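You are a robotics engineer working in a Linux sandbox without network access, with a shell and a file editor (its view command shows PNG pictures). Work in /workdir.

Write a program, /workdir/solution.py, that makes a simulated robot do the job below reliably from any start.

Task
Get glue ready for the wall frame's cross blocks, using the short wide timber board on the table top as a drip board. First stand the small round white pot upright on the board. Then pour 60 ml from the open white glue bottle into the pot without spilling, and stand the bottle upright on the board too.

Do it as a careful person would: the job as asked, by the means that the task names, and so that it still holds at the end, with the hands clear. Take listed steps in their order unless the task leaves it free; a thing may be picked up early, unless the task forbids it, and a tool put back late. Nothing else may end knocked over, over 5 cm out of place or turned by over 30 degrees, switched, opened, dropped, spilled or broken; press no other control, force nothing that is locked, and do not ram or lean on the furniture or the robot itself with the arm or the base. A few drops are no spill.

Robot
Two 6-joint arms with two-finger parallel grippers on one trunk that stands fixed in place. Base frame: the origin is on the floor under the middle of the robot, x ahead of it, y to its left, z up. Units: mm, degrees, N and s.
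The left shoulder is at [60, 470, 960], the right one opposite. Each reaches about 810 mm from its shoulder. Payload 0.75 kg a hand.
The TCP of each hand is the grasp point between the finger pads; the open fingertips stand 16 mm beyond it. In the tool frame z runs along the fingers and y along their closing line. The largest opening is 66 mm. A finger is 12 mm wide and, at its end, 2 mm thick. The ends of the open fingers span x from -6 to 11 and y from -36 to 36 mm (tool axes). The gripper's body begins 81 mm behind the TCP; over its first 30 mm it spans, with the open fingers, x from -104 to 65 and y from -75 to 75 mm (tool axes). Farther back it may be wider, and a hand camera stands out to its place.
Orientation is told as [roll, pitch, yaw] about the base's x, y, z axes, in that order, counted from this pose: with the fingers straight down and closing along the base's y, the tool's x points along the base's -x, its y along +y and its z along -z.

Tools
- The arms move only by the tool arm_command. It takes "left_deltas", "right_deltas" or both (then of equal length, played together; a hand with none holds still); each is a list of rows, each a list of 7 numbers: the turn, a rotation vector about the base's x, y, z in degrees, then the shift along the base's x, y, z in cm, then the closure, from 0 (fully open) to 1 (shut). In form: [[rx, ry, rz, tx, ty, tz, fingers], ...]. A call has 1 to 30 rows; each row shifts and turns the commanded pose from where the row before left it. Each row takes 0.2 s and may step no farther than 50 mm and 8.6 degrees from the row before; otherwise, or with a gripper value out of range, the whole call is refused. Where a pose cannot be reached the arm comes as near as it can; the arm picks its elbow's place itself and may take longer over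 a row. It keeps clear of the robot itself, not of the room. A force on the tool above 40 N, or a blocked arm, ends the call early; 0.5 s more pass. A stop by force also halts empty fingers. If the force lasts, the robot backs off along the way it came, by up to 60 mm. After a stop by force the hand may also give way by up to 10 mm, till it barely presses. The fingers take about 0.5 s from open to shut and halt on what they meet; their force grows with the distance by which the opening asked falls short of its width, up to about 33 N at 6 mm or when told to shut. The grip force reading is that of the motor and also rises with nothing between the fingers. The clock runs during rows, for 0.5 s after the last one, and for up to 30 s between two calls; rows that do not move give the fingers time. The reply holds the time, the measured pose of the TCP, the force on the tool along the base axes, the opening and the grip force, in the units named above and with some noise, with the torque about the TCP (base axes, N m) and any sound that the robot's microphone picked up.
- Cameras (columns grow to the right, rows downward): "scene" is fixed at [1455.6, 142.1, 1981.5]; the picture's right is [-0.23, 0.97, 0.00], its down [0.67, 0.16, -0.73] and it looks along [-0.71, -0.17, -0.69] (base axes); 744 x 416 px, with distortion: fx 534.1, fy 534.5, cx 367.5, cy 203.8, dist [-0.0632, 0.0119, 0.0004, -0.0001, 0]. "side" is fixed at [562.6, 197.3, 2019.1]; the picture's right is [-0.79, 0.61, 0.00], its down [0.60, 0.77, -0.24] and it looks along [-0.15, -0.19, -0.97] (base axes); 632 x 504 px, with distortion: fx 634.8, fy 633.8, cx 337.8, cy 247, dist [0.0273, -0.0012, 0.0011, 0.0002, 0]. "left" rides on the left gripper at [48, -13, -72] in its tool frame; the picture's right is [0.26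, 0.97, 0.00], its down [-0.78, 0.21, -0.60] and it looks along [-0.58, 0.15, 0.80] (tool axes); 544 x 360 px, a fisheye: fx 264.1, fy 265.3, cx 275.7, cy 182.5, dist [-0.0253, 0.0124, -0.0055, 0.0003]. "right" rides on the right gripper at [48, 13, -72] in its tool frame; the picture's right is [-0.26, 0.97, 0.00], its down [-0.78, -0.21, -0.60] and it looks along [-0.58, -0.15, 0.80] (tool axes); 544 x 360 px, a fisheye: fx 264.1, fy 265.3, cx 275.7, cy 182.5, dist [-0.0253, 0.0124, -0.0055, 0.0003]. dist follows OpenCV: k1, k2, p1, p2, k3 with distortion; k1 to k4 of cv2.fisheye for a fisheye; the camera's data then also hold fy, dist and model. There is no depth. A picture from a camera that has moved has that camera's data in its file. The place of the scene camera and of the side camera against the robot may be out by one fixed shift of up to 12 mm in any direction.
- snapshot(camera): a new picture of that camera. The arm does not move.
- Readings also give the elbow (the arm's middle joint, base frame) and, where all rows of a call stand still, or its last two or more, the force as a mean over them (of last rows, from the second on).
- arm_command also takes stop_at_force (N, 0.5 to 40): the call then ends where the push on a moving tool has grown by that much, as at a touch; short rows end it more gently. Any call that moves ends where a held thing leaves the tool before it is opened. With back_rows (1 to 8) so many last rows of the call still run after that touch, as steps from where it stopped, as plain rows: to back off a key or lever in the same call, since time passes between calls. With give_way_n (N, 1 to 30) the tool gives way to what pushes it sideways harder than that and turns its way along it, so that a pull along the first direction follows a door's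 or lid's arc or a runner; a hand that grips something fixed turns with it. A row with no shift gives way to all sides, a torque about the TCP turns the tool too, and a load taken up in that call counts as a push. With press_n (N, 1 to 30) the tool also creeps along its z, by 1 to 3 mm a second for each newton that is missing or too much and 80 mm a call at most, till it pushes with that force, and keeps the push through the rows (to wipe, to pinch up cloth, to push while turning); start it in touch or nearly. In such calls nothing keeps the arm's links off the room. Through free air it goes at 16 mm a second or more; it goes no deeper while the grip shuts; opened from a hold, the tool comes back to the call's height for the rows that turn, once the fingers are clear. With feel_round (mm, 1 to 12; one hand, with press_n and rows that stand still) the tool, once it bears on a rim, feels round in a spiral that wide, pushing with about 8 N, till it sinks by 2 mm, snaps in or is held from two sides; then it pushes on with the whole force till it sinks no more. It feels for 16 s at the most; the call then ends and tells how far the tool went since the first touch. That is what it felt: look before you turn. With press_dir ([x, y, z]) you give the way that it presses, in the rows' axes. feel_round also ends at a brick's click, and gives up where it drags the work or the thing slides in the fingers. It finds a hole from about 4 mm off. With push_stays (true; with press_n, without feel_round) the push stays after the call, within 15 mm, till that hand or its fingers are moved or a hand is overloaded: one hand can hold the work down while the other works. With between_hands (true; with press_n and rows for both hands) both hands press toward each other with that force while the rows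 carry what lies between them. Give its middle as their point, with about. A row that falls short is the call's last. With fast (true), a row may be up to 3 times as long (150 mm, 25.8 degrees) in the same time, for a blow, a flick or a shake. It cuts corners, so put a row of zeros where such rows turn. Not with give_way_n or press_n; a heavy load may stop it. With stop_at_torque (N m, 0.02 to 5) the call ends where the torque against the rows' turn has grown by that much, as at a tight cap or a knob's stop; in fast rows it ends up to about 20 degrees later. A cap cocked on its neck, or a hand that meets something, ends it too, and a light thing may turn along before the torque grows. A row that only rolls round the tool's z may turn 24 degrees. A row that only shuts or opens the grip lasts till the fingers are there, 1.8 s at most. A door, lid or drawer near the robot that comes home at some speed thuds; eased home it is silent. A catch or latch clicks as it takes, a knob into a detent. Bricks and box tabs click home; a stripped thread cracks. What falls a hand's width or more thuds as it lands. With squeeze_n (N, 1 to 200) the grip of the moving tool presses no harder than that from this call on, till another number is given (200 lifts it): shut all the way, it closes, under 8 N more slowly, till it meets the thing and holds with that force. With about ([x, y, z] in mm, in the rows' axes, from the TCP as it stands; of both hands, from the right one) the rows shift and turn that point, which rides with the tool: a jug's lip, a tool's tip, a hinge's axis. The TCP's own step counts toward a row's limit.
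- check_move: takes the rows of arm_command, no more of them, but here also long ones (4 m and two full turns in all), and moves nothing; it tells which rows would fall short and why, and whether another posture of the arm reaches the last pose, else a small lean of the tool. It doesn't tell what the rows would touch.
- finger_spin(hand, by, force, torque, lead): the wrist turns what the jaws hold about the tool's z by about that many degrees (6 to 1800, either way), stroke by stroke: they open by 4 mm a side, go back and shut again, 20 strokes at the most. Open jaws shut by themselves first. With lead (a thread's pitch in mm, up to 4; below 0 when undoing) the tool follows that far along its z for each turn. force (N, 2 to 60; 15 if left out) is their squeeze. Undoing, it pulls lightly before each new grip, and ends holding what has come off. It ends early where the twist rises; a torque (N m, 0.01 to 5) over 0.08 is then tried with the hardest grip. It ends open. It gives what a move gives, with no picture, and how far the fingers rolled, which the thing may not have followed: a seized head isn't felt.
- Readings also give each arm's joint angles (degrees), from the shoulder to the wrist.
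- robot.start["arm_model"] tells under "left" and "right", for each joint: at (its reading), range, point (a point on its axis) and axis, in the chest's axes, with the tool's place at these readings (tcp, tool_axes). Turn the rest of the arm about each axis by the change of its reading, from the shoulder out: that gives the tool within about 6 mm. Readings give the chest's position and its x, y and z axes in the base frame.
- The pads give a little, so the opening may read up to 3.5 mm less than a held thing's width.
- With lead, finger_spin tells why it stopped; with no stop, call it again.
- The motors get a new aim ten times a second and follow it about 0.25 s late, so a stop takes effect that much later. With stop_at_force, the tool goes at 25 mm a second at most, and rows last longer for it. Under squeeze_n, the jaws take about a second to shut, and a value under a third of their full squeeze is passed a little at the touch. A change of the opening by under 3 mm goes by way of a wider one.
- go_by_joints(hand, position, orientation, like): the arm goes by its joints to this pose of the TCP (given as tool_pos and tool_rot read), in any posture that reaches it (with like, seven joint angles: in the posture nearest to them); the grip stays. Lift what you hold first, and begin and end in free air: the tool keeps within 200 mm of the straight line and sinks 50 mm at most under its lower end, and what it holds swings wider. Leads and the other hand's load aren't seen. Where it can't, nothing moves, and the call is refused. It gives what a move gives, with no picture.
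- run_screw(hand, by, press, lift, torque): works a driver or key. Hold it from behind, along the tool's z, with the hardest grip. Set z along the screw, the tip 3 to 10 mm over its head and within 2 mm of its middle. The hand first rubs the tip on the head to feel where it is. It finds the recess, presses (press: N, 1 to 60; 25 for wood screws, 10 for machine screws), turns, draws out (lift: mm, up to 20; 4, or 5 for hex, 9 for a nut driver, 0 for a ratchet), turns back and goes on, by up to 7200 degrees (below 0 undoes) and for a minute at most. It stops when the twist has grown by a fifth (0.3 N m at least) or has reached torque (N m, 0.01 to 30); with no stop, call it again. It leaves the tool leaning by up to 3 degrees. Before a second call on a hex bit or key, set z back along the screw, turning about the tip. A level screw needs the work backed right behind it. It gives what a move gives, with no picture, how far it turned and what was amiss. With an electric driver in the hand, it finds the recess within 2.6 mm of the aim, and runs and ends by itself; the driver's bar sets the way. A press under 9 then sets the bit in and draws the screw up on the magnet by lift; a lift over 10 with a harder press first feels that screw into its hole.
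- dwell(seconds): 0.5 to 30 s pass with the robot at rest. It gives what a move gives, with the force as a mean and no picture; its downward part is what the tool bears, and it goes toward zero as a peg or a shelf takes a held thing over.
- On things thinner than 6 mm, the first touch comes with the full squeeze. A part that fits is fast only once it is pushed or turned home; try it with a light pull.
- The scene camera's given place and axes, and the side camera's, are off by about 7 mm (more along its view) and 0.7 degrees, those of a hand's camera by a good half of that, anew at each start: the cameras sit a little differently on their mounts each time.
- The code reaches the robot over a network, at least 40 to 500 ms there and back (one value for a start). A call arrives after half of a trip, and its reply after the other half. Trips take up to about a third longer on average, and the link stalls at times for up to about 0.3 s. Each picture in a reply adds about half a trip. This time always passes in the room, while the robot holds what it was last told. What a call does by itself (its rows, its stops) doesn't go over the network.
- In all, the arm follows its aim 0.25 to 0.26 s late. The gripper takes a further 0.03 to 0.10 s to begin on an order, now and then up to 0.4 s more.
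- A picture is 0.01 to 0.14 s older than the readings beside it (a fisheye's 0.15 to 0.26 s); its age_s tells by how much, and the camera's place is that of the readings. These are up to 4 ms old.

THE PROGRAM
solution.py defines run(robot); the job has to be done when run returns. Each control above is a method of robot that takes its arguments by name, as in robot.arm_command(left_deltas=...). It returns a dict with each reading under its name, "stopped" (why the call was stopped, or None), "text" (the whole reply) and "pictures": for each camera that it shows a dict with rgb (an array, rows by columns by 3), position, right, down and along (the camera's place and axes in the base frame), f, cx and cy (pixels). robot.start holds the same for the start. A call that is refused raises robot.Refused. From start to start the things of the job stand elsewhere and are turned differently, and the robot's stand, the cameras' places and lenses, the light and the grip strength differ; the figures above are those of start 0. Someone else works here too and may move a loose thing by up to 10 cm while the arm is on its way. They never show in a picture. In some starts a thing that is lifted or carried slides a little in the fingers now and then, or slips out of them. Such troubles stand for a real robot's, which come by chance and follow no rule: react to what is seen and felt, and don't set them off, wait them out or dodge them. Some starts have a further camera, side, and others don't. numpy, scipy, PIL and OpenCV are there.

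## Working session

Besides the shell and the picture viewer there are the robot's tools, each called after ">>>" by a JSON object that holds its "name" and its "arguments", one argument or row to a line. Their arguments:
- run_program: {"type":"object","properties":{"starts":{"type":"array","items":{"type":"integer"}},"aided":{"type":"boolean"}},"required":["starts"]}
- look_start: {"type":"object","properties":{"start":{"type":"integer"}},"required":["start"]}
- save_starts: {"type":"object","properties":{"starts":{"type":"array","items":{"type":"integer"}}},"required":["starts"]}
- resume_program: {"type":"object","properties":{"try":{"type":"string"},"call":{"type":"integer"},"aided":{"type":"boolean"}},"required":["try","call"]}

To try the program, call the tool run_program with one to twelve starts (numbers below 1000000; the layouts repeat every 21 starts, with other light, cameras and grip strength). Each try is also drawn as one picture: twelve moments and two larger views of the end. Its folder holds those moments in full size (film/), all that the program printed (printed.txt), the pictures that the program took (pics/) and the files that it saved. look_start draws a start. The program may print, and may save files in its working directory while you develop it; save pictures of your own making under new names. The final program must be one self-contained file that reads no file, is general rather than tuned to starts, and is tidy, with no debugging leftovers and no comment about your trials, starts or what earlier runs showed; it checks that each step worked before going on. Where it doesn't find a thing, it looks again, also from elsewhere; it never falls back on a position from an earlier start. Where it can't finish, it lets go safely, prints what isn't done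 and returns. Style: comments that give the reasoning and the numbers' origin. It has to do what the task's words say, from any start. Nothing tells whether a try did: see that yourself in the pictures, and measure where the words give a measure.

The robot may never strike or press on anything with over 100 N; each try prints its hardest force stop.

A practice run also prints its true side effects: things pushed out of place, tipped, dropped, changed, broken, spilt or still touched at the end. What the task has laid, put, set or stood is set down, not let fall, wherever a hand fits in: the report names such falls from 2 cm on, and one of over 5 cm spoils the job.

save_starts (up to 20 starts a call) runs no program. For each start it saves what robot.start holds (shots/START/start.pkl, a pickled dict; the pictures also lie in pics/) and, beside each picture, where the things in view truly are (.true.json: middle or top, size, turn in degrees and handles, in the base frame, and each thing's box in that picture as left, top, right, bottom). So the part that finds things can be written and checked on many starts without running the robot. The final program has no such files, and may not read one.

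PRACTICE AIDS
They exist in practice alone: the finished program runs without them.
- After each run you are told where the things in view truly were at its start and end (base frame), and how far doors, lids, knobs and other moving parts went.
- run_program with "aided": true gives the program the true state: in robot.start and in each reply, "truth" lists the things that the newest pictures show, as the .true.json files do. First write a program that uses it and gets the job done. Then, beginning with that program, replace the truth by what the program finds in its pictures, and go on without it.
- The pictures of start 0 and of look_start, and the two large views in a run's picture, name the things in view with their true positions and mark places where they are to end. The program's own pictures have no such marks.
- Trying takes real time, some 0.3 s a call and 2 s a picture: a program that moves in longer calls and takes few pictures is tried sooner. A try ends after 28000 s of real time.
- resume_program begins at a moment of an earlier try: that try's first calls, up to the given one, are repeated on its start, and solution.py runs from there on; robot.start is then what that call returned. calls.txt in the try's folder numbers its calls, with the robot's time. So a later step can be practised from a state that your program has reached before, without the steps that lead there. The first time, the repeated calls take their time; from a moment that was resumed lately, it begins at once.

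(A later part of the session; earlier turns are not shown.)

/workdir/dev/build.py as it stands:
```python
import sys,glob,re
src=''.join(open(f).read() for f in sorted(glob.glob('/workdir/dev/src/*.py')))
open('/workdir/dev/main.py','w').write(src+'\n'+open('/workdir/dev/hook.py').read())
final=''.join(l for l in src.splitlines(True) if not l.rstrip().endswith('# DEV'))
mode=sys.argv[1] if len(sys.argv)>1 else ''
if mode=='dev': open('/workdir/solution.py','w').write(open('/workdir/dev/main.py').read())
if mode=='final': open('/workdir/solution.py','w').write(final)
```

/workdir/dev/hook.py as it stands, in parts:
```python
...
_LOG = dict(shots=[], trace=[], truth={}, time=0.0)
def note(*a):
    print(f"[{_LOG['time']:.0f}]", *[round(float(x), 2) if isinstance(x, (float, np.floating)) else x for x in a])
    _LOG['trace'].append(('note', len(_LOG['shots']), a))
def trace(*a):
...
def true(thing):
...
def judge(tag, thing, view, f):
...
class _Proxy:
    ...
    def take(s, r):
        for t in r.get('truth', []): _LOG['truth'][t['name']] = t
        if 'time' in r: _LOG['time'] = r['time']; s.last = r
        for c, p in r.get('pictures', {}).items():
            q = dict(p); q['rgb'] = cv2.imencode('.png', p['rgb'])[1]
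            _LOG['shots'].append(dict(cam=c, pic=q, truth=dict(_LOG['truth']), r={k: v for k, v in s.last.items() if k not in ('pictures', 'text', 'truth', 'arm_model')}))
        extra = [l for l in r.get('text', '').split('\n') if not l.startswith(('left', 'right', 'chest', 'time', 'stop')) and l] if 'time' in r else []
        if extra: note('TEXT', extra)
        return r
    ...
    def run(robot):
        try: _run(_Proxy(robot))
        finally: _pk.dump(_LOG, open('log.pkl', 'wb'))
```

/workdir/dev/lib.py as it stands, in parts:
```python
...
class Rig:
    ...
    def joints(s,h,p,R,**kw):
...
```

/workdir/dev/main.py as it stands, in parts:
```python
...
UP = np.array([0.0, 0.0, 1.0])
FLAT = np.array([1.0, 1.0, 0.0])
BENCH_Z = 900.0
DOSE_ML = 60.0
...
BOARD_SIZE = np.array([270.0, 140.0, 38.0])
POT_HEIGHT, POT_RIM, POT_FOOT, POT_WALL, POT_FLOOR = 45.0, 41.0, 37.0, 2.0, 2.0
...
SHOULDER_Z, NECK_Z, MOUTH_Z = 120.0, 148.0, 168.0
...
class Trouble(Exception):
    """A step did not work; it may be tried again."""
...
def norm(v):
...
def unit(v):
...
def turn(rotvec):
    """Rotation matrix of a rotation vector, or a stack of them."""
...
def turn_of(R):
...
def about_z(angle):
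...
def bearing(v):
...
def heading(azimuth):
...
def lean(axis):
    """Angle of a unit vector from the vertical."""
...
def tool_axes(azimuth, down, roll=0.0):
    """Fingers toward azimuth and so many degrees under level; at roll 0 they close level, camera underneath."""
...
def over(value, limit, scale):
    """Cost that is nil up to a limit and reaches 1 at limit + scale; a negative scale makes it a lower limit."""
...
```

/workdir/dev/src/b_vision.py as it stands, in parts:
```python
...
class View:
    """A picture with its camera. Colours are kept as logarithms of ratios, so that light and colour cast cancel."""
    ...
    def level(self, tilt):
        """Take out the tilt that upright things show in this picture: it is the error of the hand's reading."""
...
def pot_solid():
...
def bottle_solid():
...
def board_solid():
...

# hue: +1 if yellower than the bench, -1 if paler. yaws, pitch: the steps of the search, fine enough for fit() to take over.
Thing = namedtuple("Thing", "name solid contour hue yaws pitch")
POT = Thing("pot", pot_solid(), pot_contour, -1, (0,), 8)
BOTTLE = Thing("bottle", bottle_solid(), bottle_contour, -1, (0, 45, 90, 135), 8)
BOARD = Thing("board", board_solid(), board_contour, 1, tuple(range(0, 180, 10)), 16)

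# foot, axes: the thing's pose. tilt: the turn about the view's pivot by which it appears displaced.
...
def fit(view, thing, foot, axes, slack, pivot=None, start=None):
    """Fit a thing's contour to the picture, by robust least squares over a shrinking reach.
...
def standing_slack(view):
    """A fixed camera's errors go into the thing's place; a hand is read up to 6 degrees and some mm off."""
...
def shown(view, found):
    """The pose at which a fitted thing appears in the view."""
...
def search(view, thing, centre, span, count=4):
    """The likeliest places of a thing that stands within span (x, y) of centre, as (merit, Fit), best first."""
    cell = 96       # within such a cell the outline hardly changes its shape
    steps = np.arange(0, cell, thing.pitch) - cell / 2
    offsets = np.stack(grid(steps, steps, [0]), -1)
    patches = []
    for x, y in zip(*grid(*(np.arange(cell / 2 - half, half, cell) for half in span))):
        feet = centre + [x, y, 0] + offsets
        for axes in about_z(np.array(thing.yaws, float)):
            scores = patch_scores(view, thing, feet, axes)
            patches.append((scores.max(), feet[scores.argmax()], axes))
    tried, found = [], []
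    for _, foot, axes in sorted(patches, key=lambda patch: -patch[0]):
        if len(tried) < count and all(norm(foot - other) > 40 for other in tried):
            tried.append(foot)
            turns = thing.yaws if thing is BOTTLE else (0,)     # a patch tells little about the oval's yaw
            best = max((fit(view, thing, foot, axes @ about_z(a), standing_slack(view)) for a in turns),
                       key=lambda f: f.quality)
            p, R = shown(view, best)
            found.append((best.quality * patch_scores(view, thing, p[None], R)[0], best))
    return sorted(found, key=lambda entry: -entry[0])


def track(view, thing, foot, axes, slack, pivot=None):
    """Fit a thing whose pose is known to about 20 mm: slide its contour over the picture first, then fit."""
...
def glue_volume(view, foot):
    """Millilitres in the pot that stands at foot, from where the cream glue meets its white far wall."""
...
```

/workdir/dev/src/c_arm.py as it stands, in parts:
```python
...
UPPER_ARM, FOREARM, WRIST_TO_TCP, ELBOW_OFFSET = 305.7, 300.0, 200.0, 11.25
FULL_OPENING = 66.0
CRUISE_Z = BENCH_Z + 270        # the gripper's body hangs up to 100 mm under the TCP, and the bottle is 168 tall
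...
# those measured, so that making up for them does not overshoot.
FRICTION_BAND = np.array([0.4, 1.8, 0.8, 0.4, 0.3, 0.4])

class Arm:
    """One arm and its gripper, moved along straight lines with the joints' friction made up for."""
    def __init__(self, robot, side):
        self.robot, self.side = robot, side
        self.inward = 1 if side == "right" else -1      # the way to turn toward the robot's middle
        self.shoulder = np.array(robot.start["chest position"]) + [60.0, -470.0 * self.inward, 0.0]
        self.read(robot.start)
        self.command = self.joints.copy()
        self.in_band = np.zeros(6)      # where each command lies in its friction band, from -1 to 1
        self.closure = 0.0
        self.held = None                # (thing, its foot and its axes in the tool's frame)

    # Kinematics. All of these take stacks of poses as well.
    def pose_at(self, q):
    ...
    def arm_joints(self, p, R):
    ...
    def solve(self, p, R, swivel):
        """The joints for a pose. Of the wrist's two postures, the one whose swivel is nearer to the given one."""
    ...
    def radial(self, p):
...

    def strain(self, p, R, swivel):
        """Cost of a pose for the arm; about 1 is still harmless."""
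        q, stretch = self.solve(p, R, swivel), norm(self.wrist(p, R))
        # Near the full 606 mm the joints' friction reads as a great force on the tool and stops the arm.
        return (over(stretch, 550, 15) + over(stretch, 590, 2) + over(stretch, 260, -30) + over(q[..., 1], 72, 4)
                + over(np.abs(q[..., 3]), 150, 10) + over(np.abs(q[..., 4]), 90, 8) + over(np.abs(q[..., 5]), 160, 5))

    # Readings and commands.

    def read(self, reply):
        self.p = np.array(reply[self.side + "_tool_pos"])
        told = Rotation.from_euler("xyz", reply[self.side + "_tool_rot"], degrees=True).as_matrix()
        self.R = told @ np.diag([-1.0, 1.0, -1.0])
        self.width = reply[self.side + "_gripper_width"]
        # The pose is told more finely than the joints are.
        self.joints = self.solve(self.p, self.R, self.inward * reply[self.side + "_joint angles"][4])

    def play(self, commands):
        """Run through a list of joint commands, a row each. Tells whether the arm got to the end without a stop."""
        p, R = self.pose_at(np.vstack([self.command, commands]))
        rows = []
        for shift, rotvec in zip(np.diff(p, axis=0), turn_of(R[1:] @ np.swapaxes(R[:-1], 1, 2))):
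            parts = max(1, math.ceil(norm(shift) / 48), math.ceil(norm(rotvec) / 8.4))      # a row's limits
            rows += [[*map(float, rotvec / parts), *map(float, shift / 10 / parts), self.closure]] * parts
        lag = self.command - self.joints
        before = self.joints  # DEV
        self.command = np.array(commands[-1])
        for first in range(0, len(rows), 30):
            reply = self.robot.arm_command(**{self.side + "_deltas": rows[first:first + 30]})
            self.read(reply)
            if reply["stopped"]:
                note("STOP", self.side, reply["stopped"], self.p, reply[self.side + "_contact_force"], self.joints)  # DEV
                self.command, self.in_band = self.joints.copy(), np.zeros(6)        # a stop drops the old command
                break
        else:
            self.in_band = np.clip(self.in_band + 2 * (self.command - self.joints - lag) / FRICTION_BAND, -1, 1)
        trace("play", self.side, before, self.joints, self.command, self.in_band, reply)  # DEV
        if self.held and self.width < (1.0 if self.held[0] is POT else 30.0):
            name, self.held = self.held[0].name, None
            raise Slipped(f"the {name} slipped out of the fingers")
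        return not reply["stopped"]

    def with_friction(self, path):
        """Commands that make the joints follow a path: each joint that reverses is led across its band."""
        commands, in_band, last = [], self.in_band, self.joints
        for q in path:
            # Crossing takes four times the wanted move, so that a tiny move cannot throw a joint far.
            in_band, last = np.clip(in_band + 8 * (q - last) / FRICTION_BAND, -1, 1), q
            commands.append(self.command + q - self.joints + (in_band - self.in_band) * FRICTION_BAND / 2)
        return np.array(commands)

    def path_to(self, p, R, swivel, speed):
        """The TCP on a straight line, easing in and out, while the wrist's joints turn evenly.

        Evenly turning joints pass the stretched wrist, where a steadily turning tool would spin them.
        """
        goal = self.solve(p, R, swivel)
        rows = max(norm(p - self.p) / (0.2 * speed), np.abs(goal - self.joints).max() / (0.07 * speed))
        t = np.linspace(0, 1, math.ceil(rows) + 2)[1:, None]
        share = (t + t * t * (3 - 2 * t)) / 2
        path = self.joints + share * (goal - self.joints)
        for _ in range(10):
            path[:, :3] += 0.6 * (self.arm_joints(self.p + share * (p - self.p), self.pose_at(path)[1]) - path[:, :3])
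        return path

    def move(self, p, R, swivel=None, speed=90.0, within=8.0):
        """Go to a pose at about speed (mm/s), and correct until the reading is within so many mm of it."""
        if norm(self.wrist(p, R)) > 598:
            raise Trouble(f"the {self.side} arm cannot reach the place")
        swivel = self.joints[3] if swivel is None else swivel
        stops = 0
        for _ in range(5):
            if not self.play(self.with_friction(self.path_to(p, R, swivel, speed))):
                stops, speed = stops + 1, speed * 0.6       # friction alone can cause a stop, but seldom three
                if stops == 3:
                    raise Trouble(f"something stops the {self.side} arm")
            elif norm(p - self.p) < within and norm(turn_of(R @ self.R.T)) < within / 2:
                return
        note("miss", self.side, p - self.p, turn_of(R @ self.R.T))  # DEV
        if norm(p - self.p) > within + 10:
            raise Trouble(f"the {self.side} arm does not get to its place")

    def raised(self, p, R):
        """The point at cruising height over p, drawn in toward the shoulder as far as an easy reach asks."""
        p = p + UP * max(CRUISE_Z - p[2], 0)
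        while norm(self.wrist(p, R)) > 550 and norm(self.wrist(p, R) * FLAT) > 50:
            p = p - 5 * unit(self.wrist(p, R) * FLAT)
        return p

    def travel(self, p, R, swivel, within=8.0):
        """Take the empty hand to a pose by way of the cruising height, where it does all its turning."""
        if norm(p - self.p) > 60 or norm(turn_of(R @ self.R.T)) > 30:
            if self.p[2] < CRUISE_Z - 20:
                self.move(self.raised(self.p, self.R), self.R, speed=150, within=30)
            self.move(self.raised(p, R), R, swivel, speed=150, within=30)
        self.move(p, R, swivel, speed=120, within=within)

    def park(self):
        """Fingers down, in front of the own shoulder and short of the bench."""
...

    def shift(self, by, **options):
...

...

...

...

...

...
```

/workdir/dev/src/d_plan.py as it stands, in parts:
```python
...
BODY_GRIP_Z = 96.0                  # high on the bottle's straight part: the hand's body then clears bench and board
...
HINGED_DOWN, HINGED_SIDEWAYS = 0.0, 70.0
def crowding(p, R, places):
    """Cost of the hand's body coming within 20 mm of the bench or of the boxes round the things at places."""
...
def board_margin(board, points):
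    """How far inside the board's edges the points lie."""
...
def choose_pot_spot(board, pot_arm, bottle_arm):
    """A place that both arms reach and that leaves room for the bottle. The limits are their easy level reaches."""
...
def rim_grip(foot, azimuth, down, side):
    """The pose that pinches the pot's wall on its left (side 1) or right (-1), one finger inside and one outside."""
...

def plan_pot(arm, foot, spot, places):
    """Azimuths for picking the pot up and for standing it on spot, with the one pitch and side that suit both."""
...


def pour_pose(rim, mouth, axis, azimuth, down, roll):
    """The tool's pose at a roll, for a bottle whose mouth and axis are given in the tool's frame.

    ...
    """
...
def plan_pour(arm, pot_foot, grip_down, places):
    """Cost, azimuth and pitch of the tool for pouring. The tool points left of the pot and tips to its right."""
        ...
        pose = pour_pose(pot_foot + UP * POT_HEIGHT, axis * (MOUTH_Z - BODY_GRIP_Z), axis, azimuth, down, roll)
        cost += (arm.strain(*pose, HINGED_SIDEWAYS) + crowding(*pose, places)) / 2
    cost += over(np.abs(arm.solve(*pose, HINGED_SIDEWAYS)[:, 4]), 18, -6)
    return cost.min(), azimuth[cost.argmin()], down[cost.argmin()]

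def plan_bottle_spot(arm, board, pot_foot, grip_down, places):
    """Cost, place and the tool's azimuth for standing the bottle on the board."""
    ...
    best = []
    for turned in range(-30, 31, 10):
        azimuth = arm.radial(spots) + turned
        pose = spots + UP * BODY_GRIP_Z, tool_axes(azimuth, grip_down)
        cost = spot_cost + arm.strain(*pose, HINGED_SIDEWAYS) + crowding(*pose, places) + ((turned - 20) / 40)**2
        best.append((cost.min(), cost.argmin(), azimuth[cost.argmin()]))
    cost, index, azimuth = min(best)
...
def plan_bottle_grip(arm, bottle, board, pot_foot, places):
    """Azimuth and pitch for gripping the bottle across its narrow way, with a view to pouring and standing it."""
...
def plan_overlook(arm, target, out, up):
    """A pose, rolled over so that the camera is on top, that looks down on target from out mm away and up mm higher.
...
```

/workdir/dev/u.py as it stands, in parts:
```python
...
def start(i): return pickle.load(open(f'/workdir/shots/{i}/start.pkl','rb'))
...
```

```bash
cd /workdir/dev/src
python3 - <<'E'
s=open('c_arm.py').read()
a=s.index('    # Readings and commands.')
s=s[:a]+'''    # Readings and commands.

    def read(self, reply):
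        self.p = np.array(reply[self.side + "_tool_pos"])
        self.R = Rotation.from_euler("xyz", reply[self.side + "_tool_rot"], degrees=True).as_matrix() @ FINGERS_DOWN
        self.width = reply[self.side + "_gripper_width"]
        # The pose tells the arm's joints more finely than their readings do, but not those of a stretched wrist.
        wrist = np.array(reply[self.side + "_joint angles"][4:]) * [self.inward, 1, self.inward]
        self.joints = np.append(self.arm_joints(self.p, self.R), wrist)

    def settle(self, reply, command):
        """Take in the reply to a command. Tells whether the arm got to its end."""
        lag = self.command - self.joints
        before = self.joints  # DEV
        self.read(reply)
        done = not reply["stopped"] and "out of reach" not in reply["text"]
        if done:
            self.in_band = np.clip(self.in_band + 2 * (command - self.joints - lag) / FRICTION_BAND, -1, 1)
            self.command = command
        else:       # the rest of the command is dropped
            note("STOP", self.side, reply["stopped"], self.p, reply[self.side + "_contact_force"], self.joints)  # DEV
            self.command, self.in_band = self.joints.copy(), np.zeros(6)
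        trace("play", self.side, before, self.joints, self.command, self.in_band, reply, bool(self.held))  # DEV
        if self.held and self.width < self.held.thing.grip_widths[0]:
            name, self.held = self.held.thing.name, None
            raise Trouble(f"the {name} slipped out of the fingers")
        return done

    def play(self, commands):
        """Run through joint commands as rows of arm_command."""
        commands = np.vstack([self.command, commands])
        p, R = self.pose_at(commands)
        # A row may step 50 mm and 8.6 degrees.
        size = np.maximum(norm(np.diff(p, axis=0)) / 45, norm(turn_of(R[1:] @ np.swapaxes(R[:-1], 1, 2))) / 8)
        steps = [np.linspace(a, b, max(math.ceil(n), 1) + 1)[1:] for a, b, n in zip(commands, commands[1:], size)]
        commands = np.vstack([self.command, *steps])
        for first in range(0, len(commands) - 1, 30):
            part = commands[first:first + 31]
            p, R = self.pose_at(part)
            rows = np.column_stack([turn_of(R[1:] @ np.swapaxes(R[:-1], 1, 2)), np.diff(p, axis=0) / 10,
                                    np.full(len(part) - 1, self.closure)])
            if not self.settle(self.robot.arm_command(**{self.side + "_deltas": rows.tolist()}), part[-1]):
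                return False
        return True

    def hop(self, command):
        """Go to a joint command by the joints. Unlike rows this passes a stretched wrist, and it sets the command anew."""
        p, R = self.pose_at(command)
        like = np.insert(command + [0, -ELBOW_OFFSET, ELBOW_OFFSET, 0, 0, 0], 2, 0.0)
        like[::2] *= self.inward
        rpy = Rotation.from_matrix(R @ FINGERS_DOWN).as_euler("xyz", degrees=True)
        try:
            reply = self.robot.go_by_joints(hand=self.side, position=p.tolist(), orientation=rpy.tolist(), like=like.tolist())
        except self.robot.Refused as refusal:
            raise Trouble(f"the {self.side} arm cannot go there: {refusal}") from refusal
        return self.settle(reply, command)

    def follow(self, path):
        """Lead the joints along a path. Each one that reverses gets its command led across its friction band."""
        commands, in_band, last = [], self.in_band, self.joints
        for q in path:
            # The command crosses by four times the wanted move, so that a tiny move cannot throw a joint far.
            in_band, last = np.clip(in_band + 8 * (q - last) / FRICTION_BAND, -1, 1), q
            commands.append(self.command + q - self.joints + (in_band - self.in_band) * FRICTION_BAND / 2)
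        bends = np.array([self.command[4]] + [command[4] for command in commands])
        stretched = (np.minimum(np.abs(bends[1:]), np.abs(bends[:-1])) < 6) | (bends[1:] * bends[:-1] < 0)
        for by_joints, group in itertools.groupby(zip(stretched, commands), key=lambda pair: pair[0]):
            part = [command for _, command in group]
            if not (self.hop(part[-1]) if by_joints else self.play(part)):
                return False
        return True

    def path_to(self, p, R, swivel, speed):
        """Joints that take the TCP along a straight line, easing in and out, while the wrist's joints turn evenly."""
        goal = self.solve(p, R, swivel)
        if np.any(np.abs(goal[3:]) > [174, 104, 174]) or norm(self.wrist(p, R)) > 601:
            raise Trouble(f"the {self.side} arm cannot reach the place")
        # A row takes 0.2 s. At 100 mm/s the joints turn by up to 6 degrees a row.
        rows = max(norm(p - self.p) / 0.2, np.abs(goal - self.joints).max() / 0.06) / speed
        t = np.linspace(0, 1, math.ceil(rows) + 2)[1:, None]
        share = (t + t * t * (3 - 2 * t)) / 2
        path = self.joints + share * (goal - self.joints)
        for _ in range(10):
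            path[:, :3] += 0.6 * (self.arm_joints(self.p + share * (p - self.p), self.pose_at(path)[1]) - path[:, :3])
        return path

    def move(self, p, R, swivel=None, speed=90.0, within=8.0):
        """Go to a pose at about speed (mm/s), and correct until the reading is within so many mm of it."""
        stops = 0
        for _ in range(5):
            if not self.follow(self.path_to(p, R, self.joints[3] if swivel is None else swivel, speed)):
                stops, speed = stops + 1, speed * 0.6       # the joints' friction alone can cause a stop now and then
                if stops == 3:
                    raise Trouble(f"something stops the {self.side} arm")
            elif norm(p - self.p) < within and norm(turn_of(R @ self.R.T)) < max(within / 2, 2):
                return
            elif np.abs(self.command - self.joints).max() > 6:      # twice what friction and load explain
                self.play([self.joints])
                raise Trouble(f"the {self.side} hand has run into something")
        note("miss", self.side, p - self.p, turn_of(R @ self.R.T))  # DEV
        if norm(p - self.p) > within + 10:
            raise Trouble(f"the {self.side} arm does not get to its place")

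    def shift(self, by, **options):
        self.move(self.p + by, self.R, **options)

    def raised(self, p, R, z):
        """The point at height z over p, drawn in toward the shoulder as far as an easy reach asks."""
        p = p + UP * max(z - p[2], 0)
        while norm(self.wrist(p, R)) > 560 and norm(self.wrist(p, R) * FLAT) > 50:
            p = p - 5 * unit(self.wrist(p, R) * FLAT)
        return p

    def travel(self, p, R, swivel, within=8.0):
        """Take the empty hand to a pose by way of the cruising height, where it does all its turning."""
        if norm(p - self.p) > 70 or norm(turn_of(R @ self.R.T)) > 30:
            if self.p[2] < CRUISE_Z - 30:
                self.move(self.raised(self.p, self.R, CRUISE_Z), self.R, speed=140, within=30)
            if p[2] < CRUISE_Z - 10:
                self.move(self.raised(p, R, CRUISE_Z), R, swivel, speed=140, within=30)
        self.move(p, R, swivel, speed=120, within=within)

    def park(self):
        """Fingers down, in front of the own shoulder and short of the bench."""
        self.travel(self.shoulder + [240.0, 0.0, 210.0], tool_axes(0.0, 90.0), 0.0, within=30)

    def roll(self, angle, per_row):
        """Turn the last joint alone, so that the others stay where friction holds them."""
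        steps = np.linspace(0, angle, math.ceil(abs(angle) / per_row) + 1)[1:]
        return self.follow(self.joints + np.outer(steps, np.eye(6)[5]))

    def open_to(self, width):
        """Set the fingers and give them time to get there."""
        self.closure, self.held = 1 - width / FULL_OPENING, None
        self.play([self.command] * 2)

    def view(self):
        return View(self.robot.snapshot(camera=self.side)["pictures"][self.side], self.p)

    # Holding a thing.

    def grip(self, thing, foot, axes):
        """Shut on a thing that has this pose in the tool's frame."""
        self.open_to(0)
        note("width", self.width)  # DEV
        if not thing.grip_widths[0] < self.width < thing.grip_widths[1]:
            raise Trouble(f"the fingers did not close on the {thing.name}")
        self.held = Held(thing, foot, axes, np.zeros(3))

    def carried(self):
        """The pose of the held thing."""
        return self.p + self.held.error + self.R @ self.held.foot, self.R @ self.held.axes

    def carry(self, foot, R, swivel=None, **options):
        """Bring the held thing's foot to a point, with the tool at R."""
        self.move(foot - self.held.error - R @ self.held.foot, R, swivel, **options)

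    def touch_down(self, gap):
        """Lower the held thing, which hangs about gap over its support, until the hand stops sinking."""
        line, R, lowest = self.p.copy(), self.R, self.p[2] - gap - 25
        self.move(line - UP * max(gap - 14, 4), R, speed=50)
        stalls, free_lag = 0, self.command - self.joints
        while stalls < 2:
            z = self.p[2]
            if z < lowest:
                raise Trouble(f"there is nothing under the {self.held.thing.name} to stand it on")
            line[2] = z - 5
            if not self.follow([self.solve(line, R, self.joints[3])]):
                break
            stalls = stalls + 1 if z - self.p[2] < 1.5 else 0
            if z - self.p[2] > 3.5:
                free_lag = self.command - self.joints
            trace("sink", self.p[2] - lowest - 25, self.command - self.joints)  # DEV
        note("touch at", self.p[2] - lowest - 25, self.command - self.joints - free_lag)  # DEV
        # Take back the push that has built up, or the hand would drop as it lets go.
        self.play([self.joints + free_lag])


'''
s=s.replace("FRICTION_BAND = np.array([0.4, 1.8, 0.8, 0.4, 0.3, 0.4])","""FRICTION_BAND = np.array([0.3, 2.1, 1.0, 0.7, 0.7, 0.7])
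FINGERS_DOWN = np.diag([-1.0, 1.0, -1.0])       # the pose from which the readings count the tool's turn

# foot, axes: the thing's pose in the tool's frame. error: where the other hand's camera sees the TCP, less its reading.
Held = namedtuple("Held", "thing foot axes error")""")
s=s.replace("""        self.held = None                # (thing, its foot and its axes in the tool's frame)
""","""        self.held = None
""")
open('c_arm.py','w').write(s)

s=open('b_vision.py').read()
s=s.replace('''# hue: +1 if yellower than the bench, -1 if paler. yaws, pitch: the steps of the search, fine enough for fit() to take over.
Thing = namedtuple("Thing", "name solid contour hue yaws pitch")
POT = Thing("pot", pot_solid(), pot_contour, -1, (0,), 8)
BOTTLE = Thing("bottle", bottle_solid(), bottle_contour, -1, (0, 45, 90, 135), 8)
BOARD = Thing("board", board_solid(), board_contour, 1, tuple(range(0, 180, 10)), 16)
''','''# hue: 1 if yellower than the bench, -1 if paler. yaws, pitch: steps of the search, fine enough for fit() to take over.
# grip_widths: what the opening reads with the thing in the fingers.
Thing = namedtuple("Thing", "name solid contour hue yaws pitch grip_widths")
POT = Thing("pot", pot_solid(), pot_contour, -1, (0,), 8, (1.0, 12.0))
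BOTTLE = Thing("bottle", bottle_solid(), bottle_contour, -1, (0, 45, 90, 135), 8, (33.0, 58.0))
BOARD = Thing("board", board_solid(), board_contour, 1, tuple(range(0, 180, 10)), 16, None)
''')
s=s.replace('''            p, R = shown(view, best)
''','''            if thing is BOARD:      # its long edges leave the patch loose along them
                best = track(view, thing, best.foot * FLAT + foot * UP, best.axes, standing_slack(view))
            p, R = shown(view, best)
''')
open('b_vision.py','w').write(s)

s=open('d_plan.py').read()
a=s.index('def plan_pot(');b=s.index('def pour_pose(')
s=s[:a]+'''def plan_rim_grip(arm, foot, down, side, places):
    """Cost and azimuth of the best pinch on a pot at foot."""
    turns = np.arange(-40.0, 41, 5)
    pose = rim_grip(foot, arm.radial(foot) + turns, down, side)
    cost = arm.strain(*pose, HINGED_DOWN) + crowding(*pose, places) + (turns / 40)**2
    return cost.min(), arm.radial(foot) + turns[cost.argmin()]


def plan_pot_grip(arm, foot, spot, places):
    """The pitch and side that suit both picking the pot up and standing it on spot. Steep is best, flat reaches far."""
    def cost(grip):
        return sum(plan_rim_grip(arm, at, *grip, places)[0] for at in (foot, spot)) + over(grip[0], 55, -20)

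    return min(itertools.product(range(25, 61, 5), (-1, 1)), key=cost)


'''+s[b:]
s=s.replace('''        cost = spot_cost + arm.strain(*pose, HINGED_SIDEWAYS) + crowding(*pose, places) + ((turned - 20) / 40)**2
''','''        cost = spot_cost + arm.strain(*pose, HINGED_SIDEWAYS) + crowding(*pose, places) + ((turned - 20) / 40)**2
''')
s=s.replace('''    cost += over(np.abs(arm.solve(*pose, HINGED_SIDEWAYS)[:, 4]), 18, -6)
''','')
s=s.replace('''            cost += (arm.strain(*pose, HINGED_SIDEWAYS) + crowding(*pose, places)
                     + over(np.abs(arm.solve(*pose, HINGED_SIDEWAYS)[:, 4]), 14, -8)) / 2
''','''            cost += (arm.strain(*pose, HINGED_SIDEWAYS) + crowding(*pose, places)) / 2
''')
s=s.replace("for turned in range(-30, 31, 10):","for turned in range(-30, 31, 6):")
open('d_plan.py','w').write(s)
s=open('c_arm.py').read()
s=s.replace('''        # Near the full 606 mm the joints' friction reads as a great force on the tool and stops the arm.
        return (over(stretch, 550, 15) + over(stretch, 590, 2) + over(stretch, 260, -30) + over(q[..., 1], 72, 4)
                + over(np.abs(q[..., 3]), 150, 10) + over(np.abs(q[..., 4]), 90, 8) + over(np.abs(q[..., 5]), 160, 5))
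''','''        swivel, bend, roll = np.moveaxis(np.abs(q[..., 3:]), -1, 0)
        # Near the full 606 mm the joints' friction reads as a great force on the tool and stops the arm.
        # With the wrist stretched, a small turn of the tool can ask half a turn of its joints.
        return (over(stretch, 555, 20) + over(stretch, 590, 2) + over(stretch, 260, -30) + over(q[..., 1], 72, 4)
                + over(swivel, 150, 10) + over(bend, 90, 8) + over(bend, 15, -3) + over(roll, 160, 5))
''')
open('c_arm.py','w').write(s)
E
cat > e_job.py <<'E'
# ---------------------------------------------------------------- the job

# Search merit and fit quality: true finds score about 0.3 to 0.5 in both, look-alikes 0.2 at most.
GOOD_MERIT, GOOD_FIT = 0.14, 0.22
HOVER = 28.0        # things are carried this far over the board: the hands are read up to 15 mm off in height


class Job:
    def __init__(self, robot):
        self.robot = robot
        self.right, self.left = Arm(robot, "right"), Arm(robot, "left")
        self.cameras = [camera for camera in ("scene", "side") if camera in robot.start["pictures"]]
        self.at = {}        # the things' poses, by name
        self.grip_down = None
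        self.volume = 0.0

    def places(self, *things):
        return [(thing, *self.at[thing.name]) for thing in things if thing.name in self.at]

    def spare(self, thing):
        """How far the thing's whole foot is inside the board's edges."""
        foot, axes = self.at[thing.name]
        return board_margin(self.at["board"], foot + thing.solid[thing.solid[:, 2] == 0] @ axes.T).min()

    # Looking.

    def sightings(self, view, thing, centre, span):
        """Good finds of a thing on the bench or on the board, best first, leaving out the other things' places."""
        found = search(view, thing, centre * FLAT + UP * BENCH_Z, span)
        if thing is not BOARD and "board" in self.at:
            board = self.at["board"]
            found = [entry for entry in found if board_margin(board, entry[1].foot) < 0]
            if norm((board[0] - centre) * FLAT) < max(span) + 135:
                on_board = search(view, thing, board[0] + UP * BOARD_SIZE[2], (144, 144), count=2)
                found += [entry for entry in on_board if board_margin(board, entry[1].foot) > -10]
        others = [foot for other, foot, _ in self.places(POT, BOTTLE) if other is not thing and thing is not BOARD]
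        found = [entry for entry in found if all(norm((entry[1].foot - foot) * FLAT) > 55 for foot in others)]
        return sorted((entry for entry in found if entry[0] > GOOD_MERIT), key=lambda entry: -entry[0])

    def locate(self, thing, pictures=None, not_at=None):
        """Find a thing anywhere in reach: with the fixed cameras, again with the arms aside, then with the hands'."""
        def fresh(found):
            return [entry for entry in found if not_at is None or norm((entry[1].foot - not_at) * FLAT) > 60]

        for again in (False, True):
            if again:
                self.right.park()
                self.left.park()
            found = []
            for camera in self.cameras:
                view = View((pictures if pictures and not again else self.robot.snapshot(camera=camera)["pictures"])[camera])
                found += fresh(self.sightings(view, thing, np.array([580.0, 0.0, 0.0]), (288, 624)))    # all in reach
            if found:
                best = max(found, key=lambda entry: entry[0])[1]
                self.at[thing.name] = np.mean([f.foot for _, f in found if norm(f.foot - best.foot) < 45], 0), best.axes
                note("located", thing.name, self.at[thing.name][0] - true(thing)[0])  # DEV
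                return
        for arm, y in ((self.right, -400), (self.right, -150), (self.left, 150), (self.left, 400)):
            centre = np.array([580.0, y, BENCH_Z])
            arm.travel(*plan_overlook(arm, centre, 200, 360), within=30)
            found = fresh(self.sightings(arm.view(), thing, centre, (240, 240)))
            arm.park()
            if found:
                self.at[thing.name] = found[0][1][:2]
                return
        raise Trouble(f"the {thing.name} is nowhere to be seen")

    def inspect(self, arm, thing, out, up, aim=None):
        """Look down on a thing with a hand's camera, following it if it is no longer where it was."""
        for _ in range(4):
            foot = self.at[thing.name][0]
            arm.travel(*plan_overlook(arm, aim() if aim else foot + UP * thing.solid[:, 2].max() / 2, out, up), within=20)
            view = arm.view()
            found = self.sightings(view, thing, foot, (144, 144))
            if not found:
                self.locate(thing, not_at=foot)
                continue
            f = found[0][1]
            judge("inspect %.2f" % found[0][0], thing, view, f)  # DEV
            self.at[thing.name] = f.foot, f.axes
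            if norm(f.foot - foot) < 60:
                return
        raise Trouble(f"the {thing.name} cannot be made out from close by")

    def update(self, view, thing, tilt_slack=4.0):
        """Correct the pose of a standing thing from a hand's view, level the view by it, and give the tilt."""
        f = track(view, thing, *self.at[thing.name], (15, 15, 6, tilt_slack, tilt_slack, 6))
        judge("update", thing, view, f)  # DEV
        if f.quality < GOOD_FIT:
            raise Trouble(f"the {thing.name} is not where it was")
        self.at[thing.name] = f.foot, f.axes
        view.level(f.tilt)
        return f.tilt

    @staticmethod
    def update_held(view, arm):
        """Correct the pose of a held thing from the other hand's levelled view."""
        foot, axes = arm.carried()
        f = track(view, arm.held.thing, foot, axes, (12, 12, 10, 5, 5, 8), pivot=arm.p + arm.held.error)
        judge("held", arm.held.thing, view, f)  # DEV
        if f.quality < GOOD_FIT:
            return False
        in_tool = arm.R.T @ f.tilt
        arm.held = Held(arm.held.thing, in_tool @ arm.R @ arm.held.foot, in_tool @ f.axes,
                        arm.held.error + f.tilt @ (f.foot - foot))
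        return True

    def set_down(self, arm, watcher, plan):
        """Stand the held thing on the board at plan(), which gives the spot and the tool's azimuth.

        The other hand's camera sees thing and board together, so that neither arm's error matters.
        """
        thing = arm.held.thing
        for look in range(4):
            spot, azimuth = plan()
            foot, axes = arm.carried()
            # Turn the thing upright if it has come to lean in the fingers.
            R = turn(np.degrees(np.cross(axes[:, 2], UP))) @ arm.R
            R = about_z(azimuth - bearing(R[:, 2])) @ R
            note("set_down", spot + HOVER * UP - foot, "lean", lean(axes[:, 2]), true(thing)[2], "error", arm.held.error)  # DEV
            if look and norm((spot - foot) * FLAT) < 5 and lean(axes[:, 2]) < 5:
                break
            arm.carry(spot + HOVER * UP, R, HINGED_DOWN if thing is POT else HINGED_SIDEWAYS, speed=80, within=4)
            view = watcher.view()
            self.update(view, BOARD)
            self.update_held(view, arm)
        arm.touch_down(arm.carried()[0][2] - spot[2])
        foot, axes = arm.carried()
        self.at[thing.name] = foot * FLAT + spot * UP, about_z(bearing(axes[:, 0]))
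        self.let_go(arm)
        view = watcher.view()
        self.update(view, BOARD)
        self.update(view, thing, 0.5)
        note("SET", thing.name, "spare", self.spare(thing), "planned", board_margin(self.at["board"], spot), "true", board_margin((true(BOARD)[0], about_z(true(BOARD)[1])), true(thing)[0]))  # DEV

    def let_go(self, arm):
        """Open, and leave the way that the fingers came: up from the pot's rim, back from the bottle."""
        back = -heading(bearing(arm.R[:, 2]))
        if arm is self.right:
            arm.open_to(36)
            arm.move(arm.raised(arm.p, arm.R, arm.p[2] + 45) if norm(arm.wrist(arm.p, arm.R)) < 540 else arm.p + 45 * UP + 8 * back, arm.R, speed=60, within=15)
        else:
            arm.open_to(FULL_OPENING)
            arm.shift(75 * back + 10 * UP, speed=60, within=15)
        arm.closure = 0.0

    # The pot.

    def pot_spot(self):
        return choose_pot_spot(self.at["board"], self.right, self.left)

    def stand_pot(self):
        arm = self.right
        # The left hand looks on from high enough to clear the bottle.
        self.inspect(self.left, BOARD, 190, 290, lambda: self.pot_spot() + 20 * UP)
        self.inspect(arm, POT, 160, 250)
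        around = self.places(BOARD, BOTTLE)
        down, side = plan_pot_grip(arm, self.at["pot"][0], self.pot_spot(), around)
        azimuth = plan_rim_grip(arm, self.at["pot"][0], down, side, around)[1]
        note("plan pot", down, side, azimuth)  # DEV
        # From here the camera, which sits under the tool, sees the whole pot between the fingers.
        arm.travel(self.at["pot"][0] - 70 * heading(azimuth) + 85 * UP, tool_axes(azimuth, max(down, 45)), HINGED_DOWN)
        tilt = self.update(arm.view(), POT)
        p, R = rim_grip(self.at["pot"][0], azimuth, down, side)
        arm.closure = 1 - 44 / FULL_OPENING
        arm.move(p + 42 * UP, tilt @ R, HINGED_DOWN, within=5)
        view = arm.view(); judge("above", POT, view, track(view, POT, *self.at["pot"], (15, 15, 5, 4, 4, 6)))  # DEV
        arm.move(p, tilt @ R, speed=50, within=4)
        arm.view()  # DEV
        arm.grip(POT, arm.R.T @ (self.at["pot"][0] - arm.p), arm.R.T)
        arm.view()  # DEV
        arm.shift(UP * (self.pot_spot()[2] + HOVER - self.at["pot"][0][2]), speed=60)
        arm.view()  # DEV
        self.set_down(arm, self.left, lambda: (self.pot_spot(), plan_rim_grip(arm, self.pot_spot(), down, side, around)[1]))

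    # The bottle.

    def pick_bottle(self):
        arm = self.left
        self.inspect(arm, BOTTLE, 170, 250)
        azimuth, down = plan_bottle_grip(arm, self.at["bottle"], self.at["board"], self.at["pot"][0], self.places(BOARD, POT))
        R = tool_axes(azimuth, down)
        arm.travel(self.at["bottle"][0] + BODY_GRIP_Z * UP - 110 * heading(azimuth), R, HINGED_SIDEWAYS)
        # At 60 mm the fingertips are still short of the bottle.
        for back in (60, -2):
            tilt = self.update(arm.view(), BOTTLE)
            arm.move(self.at["bottle"][0] + BODY_GRIP_Z * UP - back * heading(azimuth), tilt @ R, speed=50, within=4)
        view = arm.view(); judge("between", BOTTLE, view, track(view, BOTTLE, *self.at["bottle"], (15, 15, 5, 4, 4, 6)))  # DEV
        arm.grip(BOTTLE, R.T @ (self.at["bottle"][0] - arm.p) * [1, 0, 1], R.T @ about_z(azimuth))
        arm.view()  # DEV
        self.grip_down = down
        arm.shift(UP * (self.at["board"][0][2] + BOARD_SIZE[2] + HOVER - self.at["bottle"][0][2]), speed=60)
        arm.view()  # DEV

    def watch_pot(self):
        """The right hand's levelled view of the pot; measures the glue in it."""
        view = self.right.view()
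        self.update(view, POT)
        self.volume = glue_volume(view, self.at["pot"][0])
        return view

    def pouring_pose(self, azimuth, down, roll):
        held = self.left.held
        axis = held.axes[:, 2]
        return pour_pose(self.at["pot"][0] + POT_HEIGHT * UP - held.error, held.foot + MOUTH_Z * axis, axis, azimuth, down, roll)

    def pour(self):
        arm = self.left
        self.right.travel(*plan_overlook(self.right, self.at["pot"][0] + 50 * UP, 135, 165))
        self.update(self.watch_pot(), BOARD, 1.0)
        if not arm.held:
            self.pick_bottle()
        _, azimuth, down = plan_pour(arm, self.at["pot"][0], self.grip_down, self.places(BOARD, POT))
        upright = tool_axes(azimuth, self.grip_down)
        beside = self.at["pot"][0] + 120 * heading(azimuth + 90) + HOVER * UP
        arm.carry(beside, upright, HINGED_SIDEWAYS)
        arm.view()  # DEV
        roll = 55.0
        while self.volume == 0:
            arm.move(*self.pouring_pose(azimuth, down, roll), speed=50, within=5)
            self.update_held(self.watch_pot(), arm)
            foot, axes = arm.carried()
            tilt = lean(axes[:, 2])
            note("roll", roll, "tilt", tilt, true(BOTTLE)[2], "mouth", foot + MOUTH_Z * axes[:, 2] - self.at["pot"][0], "error", arm.held.error, "ml", self.volume)  # DEV
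            roll += 7.0 if tilt < 70 else 3.5
            if tilt > 125:
                raise Trouble("no glue comes out")
        for _ in range(40):
            self.robot.dwell(seconds=1.2)
            last = self.volume
            self.watch_pot()
            note("ML", self.volume, "w2", arm.joints[5], true(BOTTLE)[2])  # DEV
            if self.volume > DOSE_ML - 1.5:
                break
            if self.volume - last < 0.5 * (DOSE_ML - self.volume):
                arm.roll(np.clip((DOSE_ML - self.volume) / 14, 0.4, 2.5), 1.0)
        arm.roll(-22, 6.0)
        self.robot.dwell(seconds=2.0)
        self.watch_pot()
        note("FINAL ML", self.volume)  # DEV
        p, R = self.pouring_pose(azimuth, down, 50.0)
        arm.move(p + 10 * UP, R, speed=50, within=12)
        arm.carry(beside, upright, speed=60, within=12)
        arm.view()  # DEV

    def stand_bottle(self):
        arm = self.left

        def plan():
            return plan_bottle_spot(arm, self.at["board"], self.at["pot"][0], self.grip_down, self.places(BOARD, POT))[1:]

        self.right.travel(*plan_overlook(self.right, plan()[0] + 80 * UP, 230, 190), within=20)
        view = self.right.view()
        self.update(view, BOARD)
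        self.update(view, POT, 0.5)
        self.set_down(arm, self.right, plan)


def run(robot):
    job = Job(robot)
    for arm in (job.left, job.right):
        arm.hop(arm.joints)
    for thing in (BOARD, POT, BOTTLE):
        job.locate(thing, robot.start["pictures"])
    job.stand_pot()
    job.pour()
    job.stand_bottle()
    job.left.park()
    job.right.park()
E
cd /workdir
python3 - <<'E'
s=open('dev/hook.py').read()
s=s.replace("if not l.startswith(('left', 'right', 'chest', 'time', 'stop')) and l]","if not l.startswith(('left_', 'right_', 'chest', 'time', 'stop')) and l and 'joints allow' not in l]")
s=s.replace("    print(f\"[{_LOG['time']:.0f}]\", *[round(float(x), 2) if isinstance(x, (float, np.floating)) else x for x in a])","    print(f\"[{_LOG['time']:.0f}]\", *[round(float(x), 2) if isinstance(x, (float, np.floating)) else x for x in a], file=_OUT, flush=True)")
s=s.replace("def note(*a):","_OUT = _sys.stdout\ndef note(*a):")
s=s.replace("        try: _run(_Proxy(robot))\n","        global _OUT\n        _OUT = open('notes.txt', 'w')\n        try: _run(_Proxy(robot))\n        except Trouble as t: print('TROUBLE', t); note('TROUBLE', t)\n")
open('dev/hook.py','w').write(s)
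E
python3 dev/build.py dev; python3 -c "import solution"
```

```text
(no output)
```

>>> {"name": "run_program", "arguments": {
  "starts": [3],
  "aided": true
}}

```text
start 3: the program crashed; ended at 25 s after 10 calls; force stops 0; side effects: none; picture: runs/010_start3/film.png
truly, at the start (base frame, mm): glue pot middle [535.0, -322.0, 923.0], turned -22.0 degrees; dusty timber offcut middle [556.0, -82.0, 919.0], turned 1.0 degrees; glue bottle middle [591.0, 192.0, 984.0], turned -28.0 degrees
truly, at the end (base frame, mm): glue pot middle [535.0, -322.0, 923.0], turned -22.0 degrees; dusty timber offcut middle [556.0, -82.0, 919.0], turned 1.0 degrees; glue bottle middle [591.0, 192.0, 984.0], turned -28.0 degrees; glue bottle cap middle [700.0, 150.0, 908.0], turned -90.0 degrees
TROUBLE the board cannot be made out from close by
Traceback (most recent call last):
  File "solution.py", line 1110, in run
    finally: _pk.dump(_LOG, open('log.pkl', 'wb'))
             ~~~~~~~~^^^^^^^^^^^^^^^^^^^^^^^^^^^^^
_pickle.PicklingError: Can't pickle <class '<run_path>.Trouble'>: import of module '<run_path>' failed
```

```bash
cd /workdir; cut -c1-200 runs/010_start3/notes.txt
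```

```text
[2] located board [-11.4 -12.8   0. ]
[2] located pot [-12.  -13.6   0. ]
[2] located bottle [ -9.6 -13.3  -0. ]
[16] inspect 0.17 board #4 q 0.34 err [-62.5 -66.9  -2.4] yaw 87.35 tilt [-0.1 -0.5]
[19] inspect 0.25 board #5 q 0.4 err [ -8.2 -10.5  -5.6] yaw -1.82 tilt [ 1.9 -3.4]
[22] inspect 0.18 board #6 q 0.36 err [-66.2 -66.4  -2.3] yaw 87.71 tilt [-0.1 -1.7]
[24] inspect 0.24 board #7 q 0.39 err [-7.9 -9.6 -5.4] yaw -1.81 tilt [ 1.8 -3.3]
[24] TROUBLE the board cannot be made out from close by
```

```bash
cd /workdir; ls; ls dev dev/src runs; wc -l dev/src/*; cat dev/src/a_head.py
```

```text
dev
pics
runs
shots
solution.py
start0
dev:
__pycache__
build.py
draw.py
f1.py
hook.py
lay.py
lib.py
list.py
m0.png
m1.png
m2.png
m2.py
m3.png
main.py
mb.png
mont.py
ms.png
mv.py
mv2.py
p1.py
pp.sh
reach.py
s1.py
showlog.py
src
t.py
tr.py
u.py
v.png
v2.png
vision.py
z.py

dev/src:
a_head.py
b_vision.py
c_arm.py
d_plan.py
e_job.py

runs:
003_start0
004_start0
005_start3
006_start3
007_start17
007_start9
008_start3
009_start3
010_start3
   98 dev/src/a_head.py
  315 dev/src/b_vision.py
  245 dev/src/c_arm.py
  141 dev/src/d_plan.py
  269 dev/src/e_job.py
 1068 total
"""Stand the pot on the drip board, pour 60 ml of glue into it, stand the bottle beside it.

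The fixed cameras tell roughly where things are; the hand cameras then fit each thing's outline from close by.
The right hand carries the pot by its rim and afterwards holds its camera over it, while the left hand tips the
bottle in small steps until the glue's edge on the pot's wall shows 60 ml.

Lengths are in mm, angles in degrees. A pose is a pair (point, rotation matrix) in the base frame.
"""
import itertools
import math
from collections import namedtuple

import cv2
import numpy as np
from scipy.spatial.transform import Rotation

UP = np.array([0.0, 0.0, 1.0])
FLAT = np.array([1.0, 1.0, 0.0])
BENCH_Z = 900.0
DOSE_ML = 60.0

# Sizes of the things, measured in close pictures of them.
BOARD_SIZE = np.array([270.0, 140.0, 38.0])
POT_HEIGHT, POT_RIM, POT_FOOT, POT_WALL, POT_FLOOR = 45.0, 41.0, 37.0, 2.0, 2.0
BOTTLE_HALF = np.array([32.0, 22.5])        # half axes of the oval body
NECK_HALF = np.array([15.0, 10.6])          # half axes of the oval neck
SHOULDER_Z, NECK_Z, MOUTH_Z = 120.0, 148.0, 168.0
COLLAR_RADIUS, COLLAR_Z = 17.0, 150.0       # the round dark collar under the thread


class Trouble(Exception):
    """A step did not work; it may be tried again."""


class Slipped(Trouble):
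    """The held thing has left the fingers."""


# ---------------------------------------------------------------- geometry

def norm(v):
    return np.linalg.norm(v, axis=-1)


def unit(v):
    return v / norm(v)[..., None]


def turn(rotvec):
    """Rotation matrix of a rotation vector, or a stack of them."""
    rotvec = np.asarray(rotvec, float)
    return Rotation.from_rotvec(rotvec.reshape(-1, 3), degrees=True).as_matrix().reshape(rotvec.shape + (3,))


def turn_of(R):
    return Rotation.from_matrix(R).as_rotvec(degrees=True)


def about_z(angle):
    return turn(np.multiply.outer(angle, UP))


def about_y(angle):
    return turn(np.multiply.outer(angle, [0.0, 1.0, 0.0]))


def bearing(v):
    return np.degrees(np.arctan2(v[..., 1], v[..., 0]))


def heading(azimuth):
    return about_z(azimuth)[..., 0]


def wrap(angle, period=360.0):
    return (angle + period / 2) % period - period / 2


def lean(axis):
    """Angle of a unit vector from the vertical."""
    return np.degrees(np.arccos(np.clip(axis[..., 2], -1.0, 1.0)))


def tool_axes(azimuth, down, roll=0.0):
    """Fingers toward azimuth and so many degrees under level; at roll 0 they close level, camera underneath."""
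    return about_z(azimuth) @ about_y(np.add(down, 90.0)) @ about_z(roll)


def over(value, limit, scale):
    """Cost that is nil up to a limit and reaches 1 at limit + scale; a negative scale makes it a lower limit."""
    return np.maximum((value - limit) / scale, 0.0) ** 2


def grid(*axes):
    """Every combination of the given values, as one flat array per axis."""
    return [a.ravel().astype(float) for a in np.meshgrid(*axes, indexing="ij")]
```

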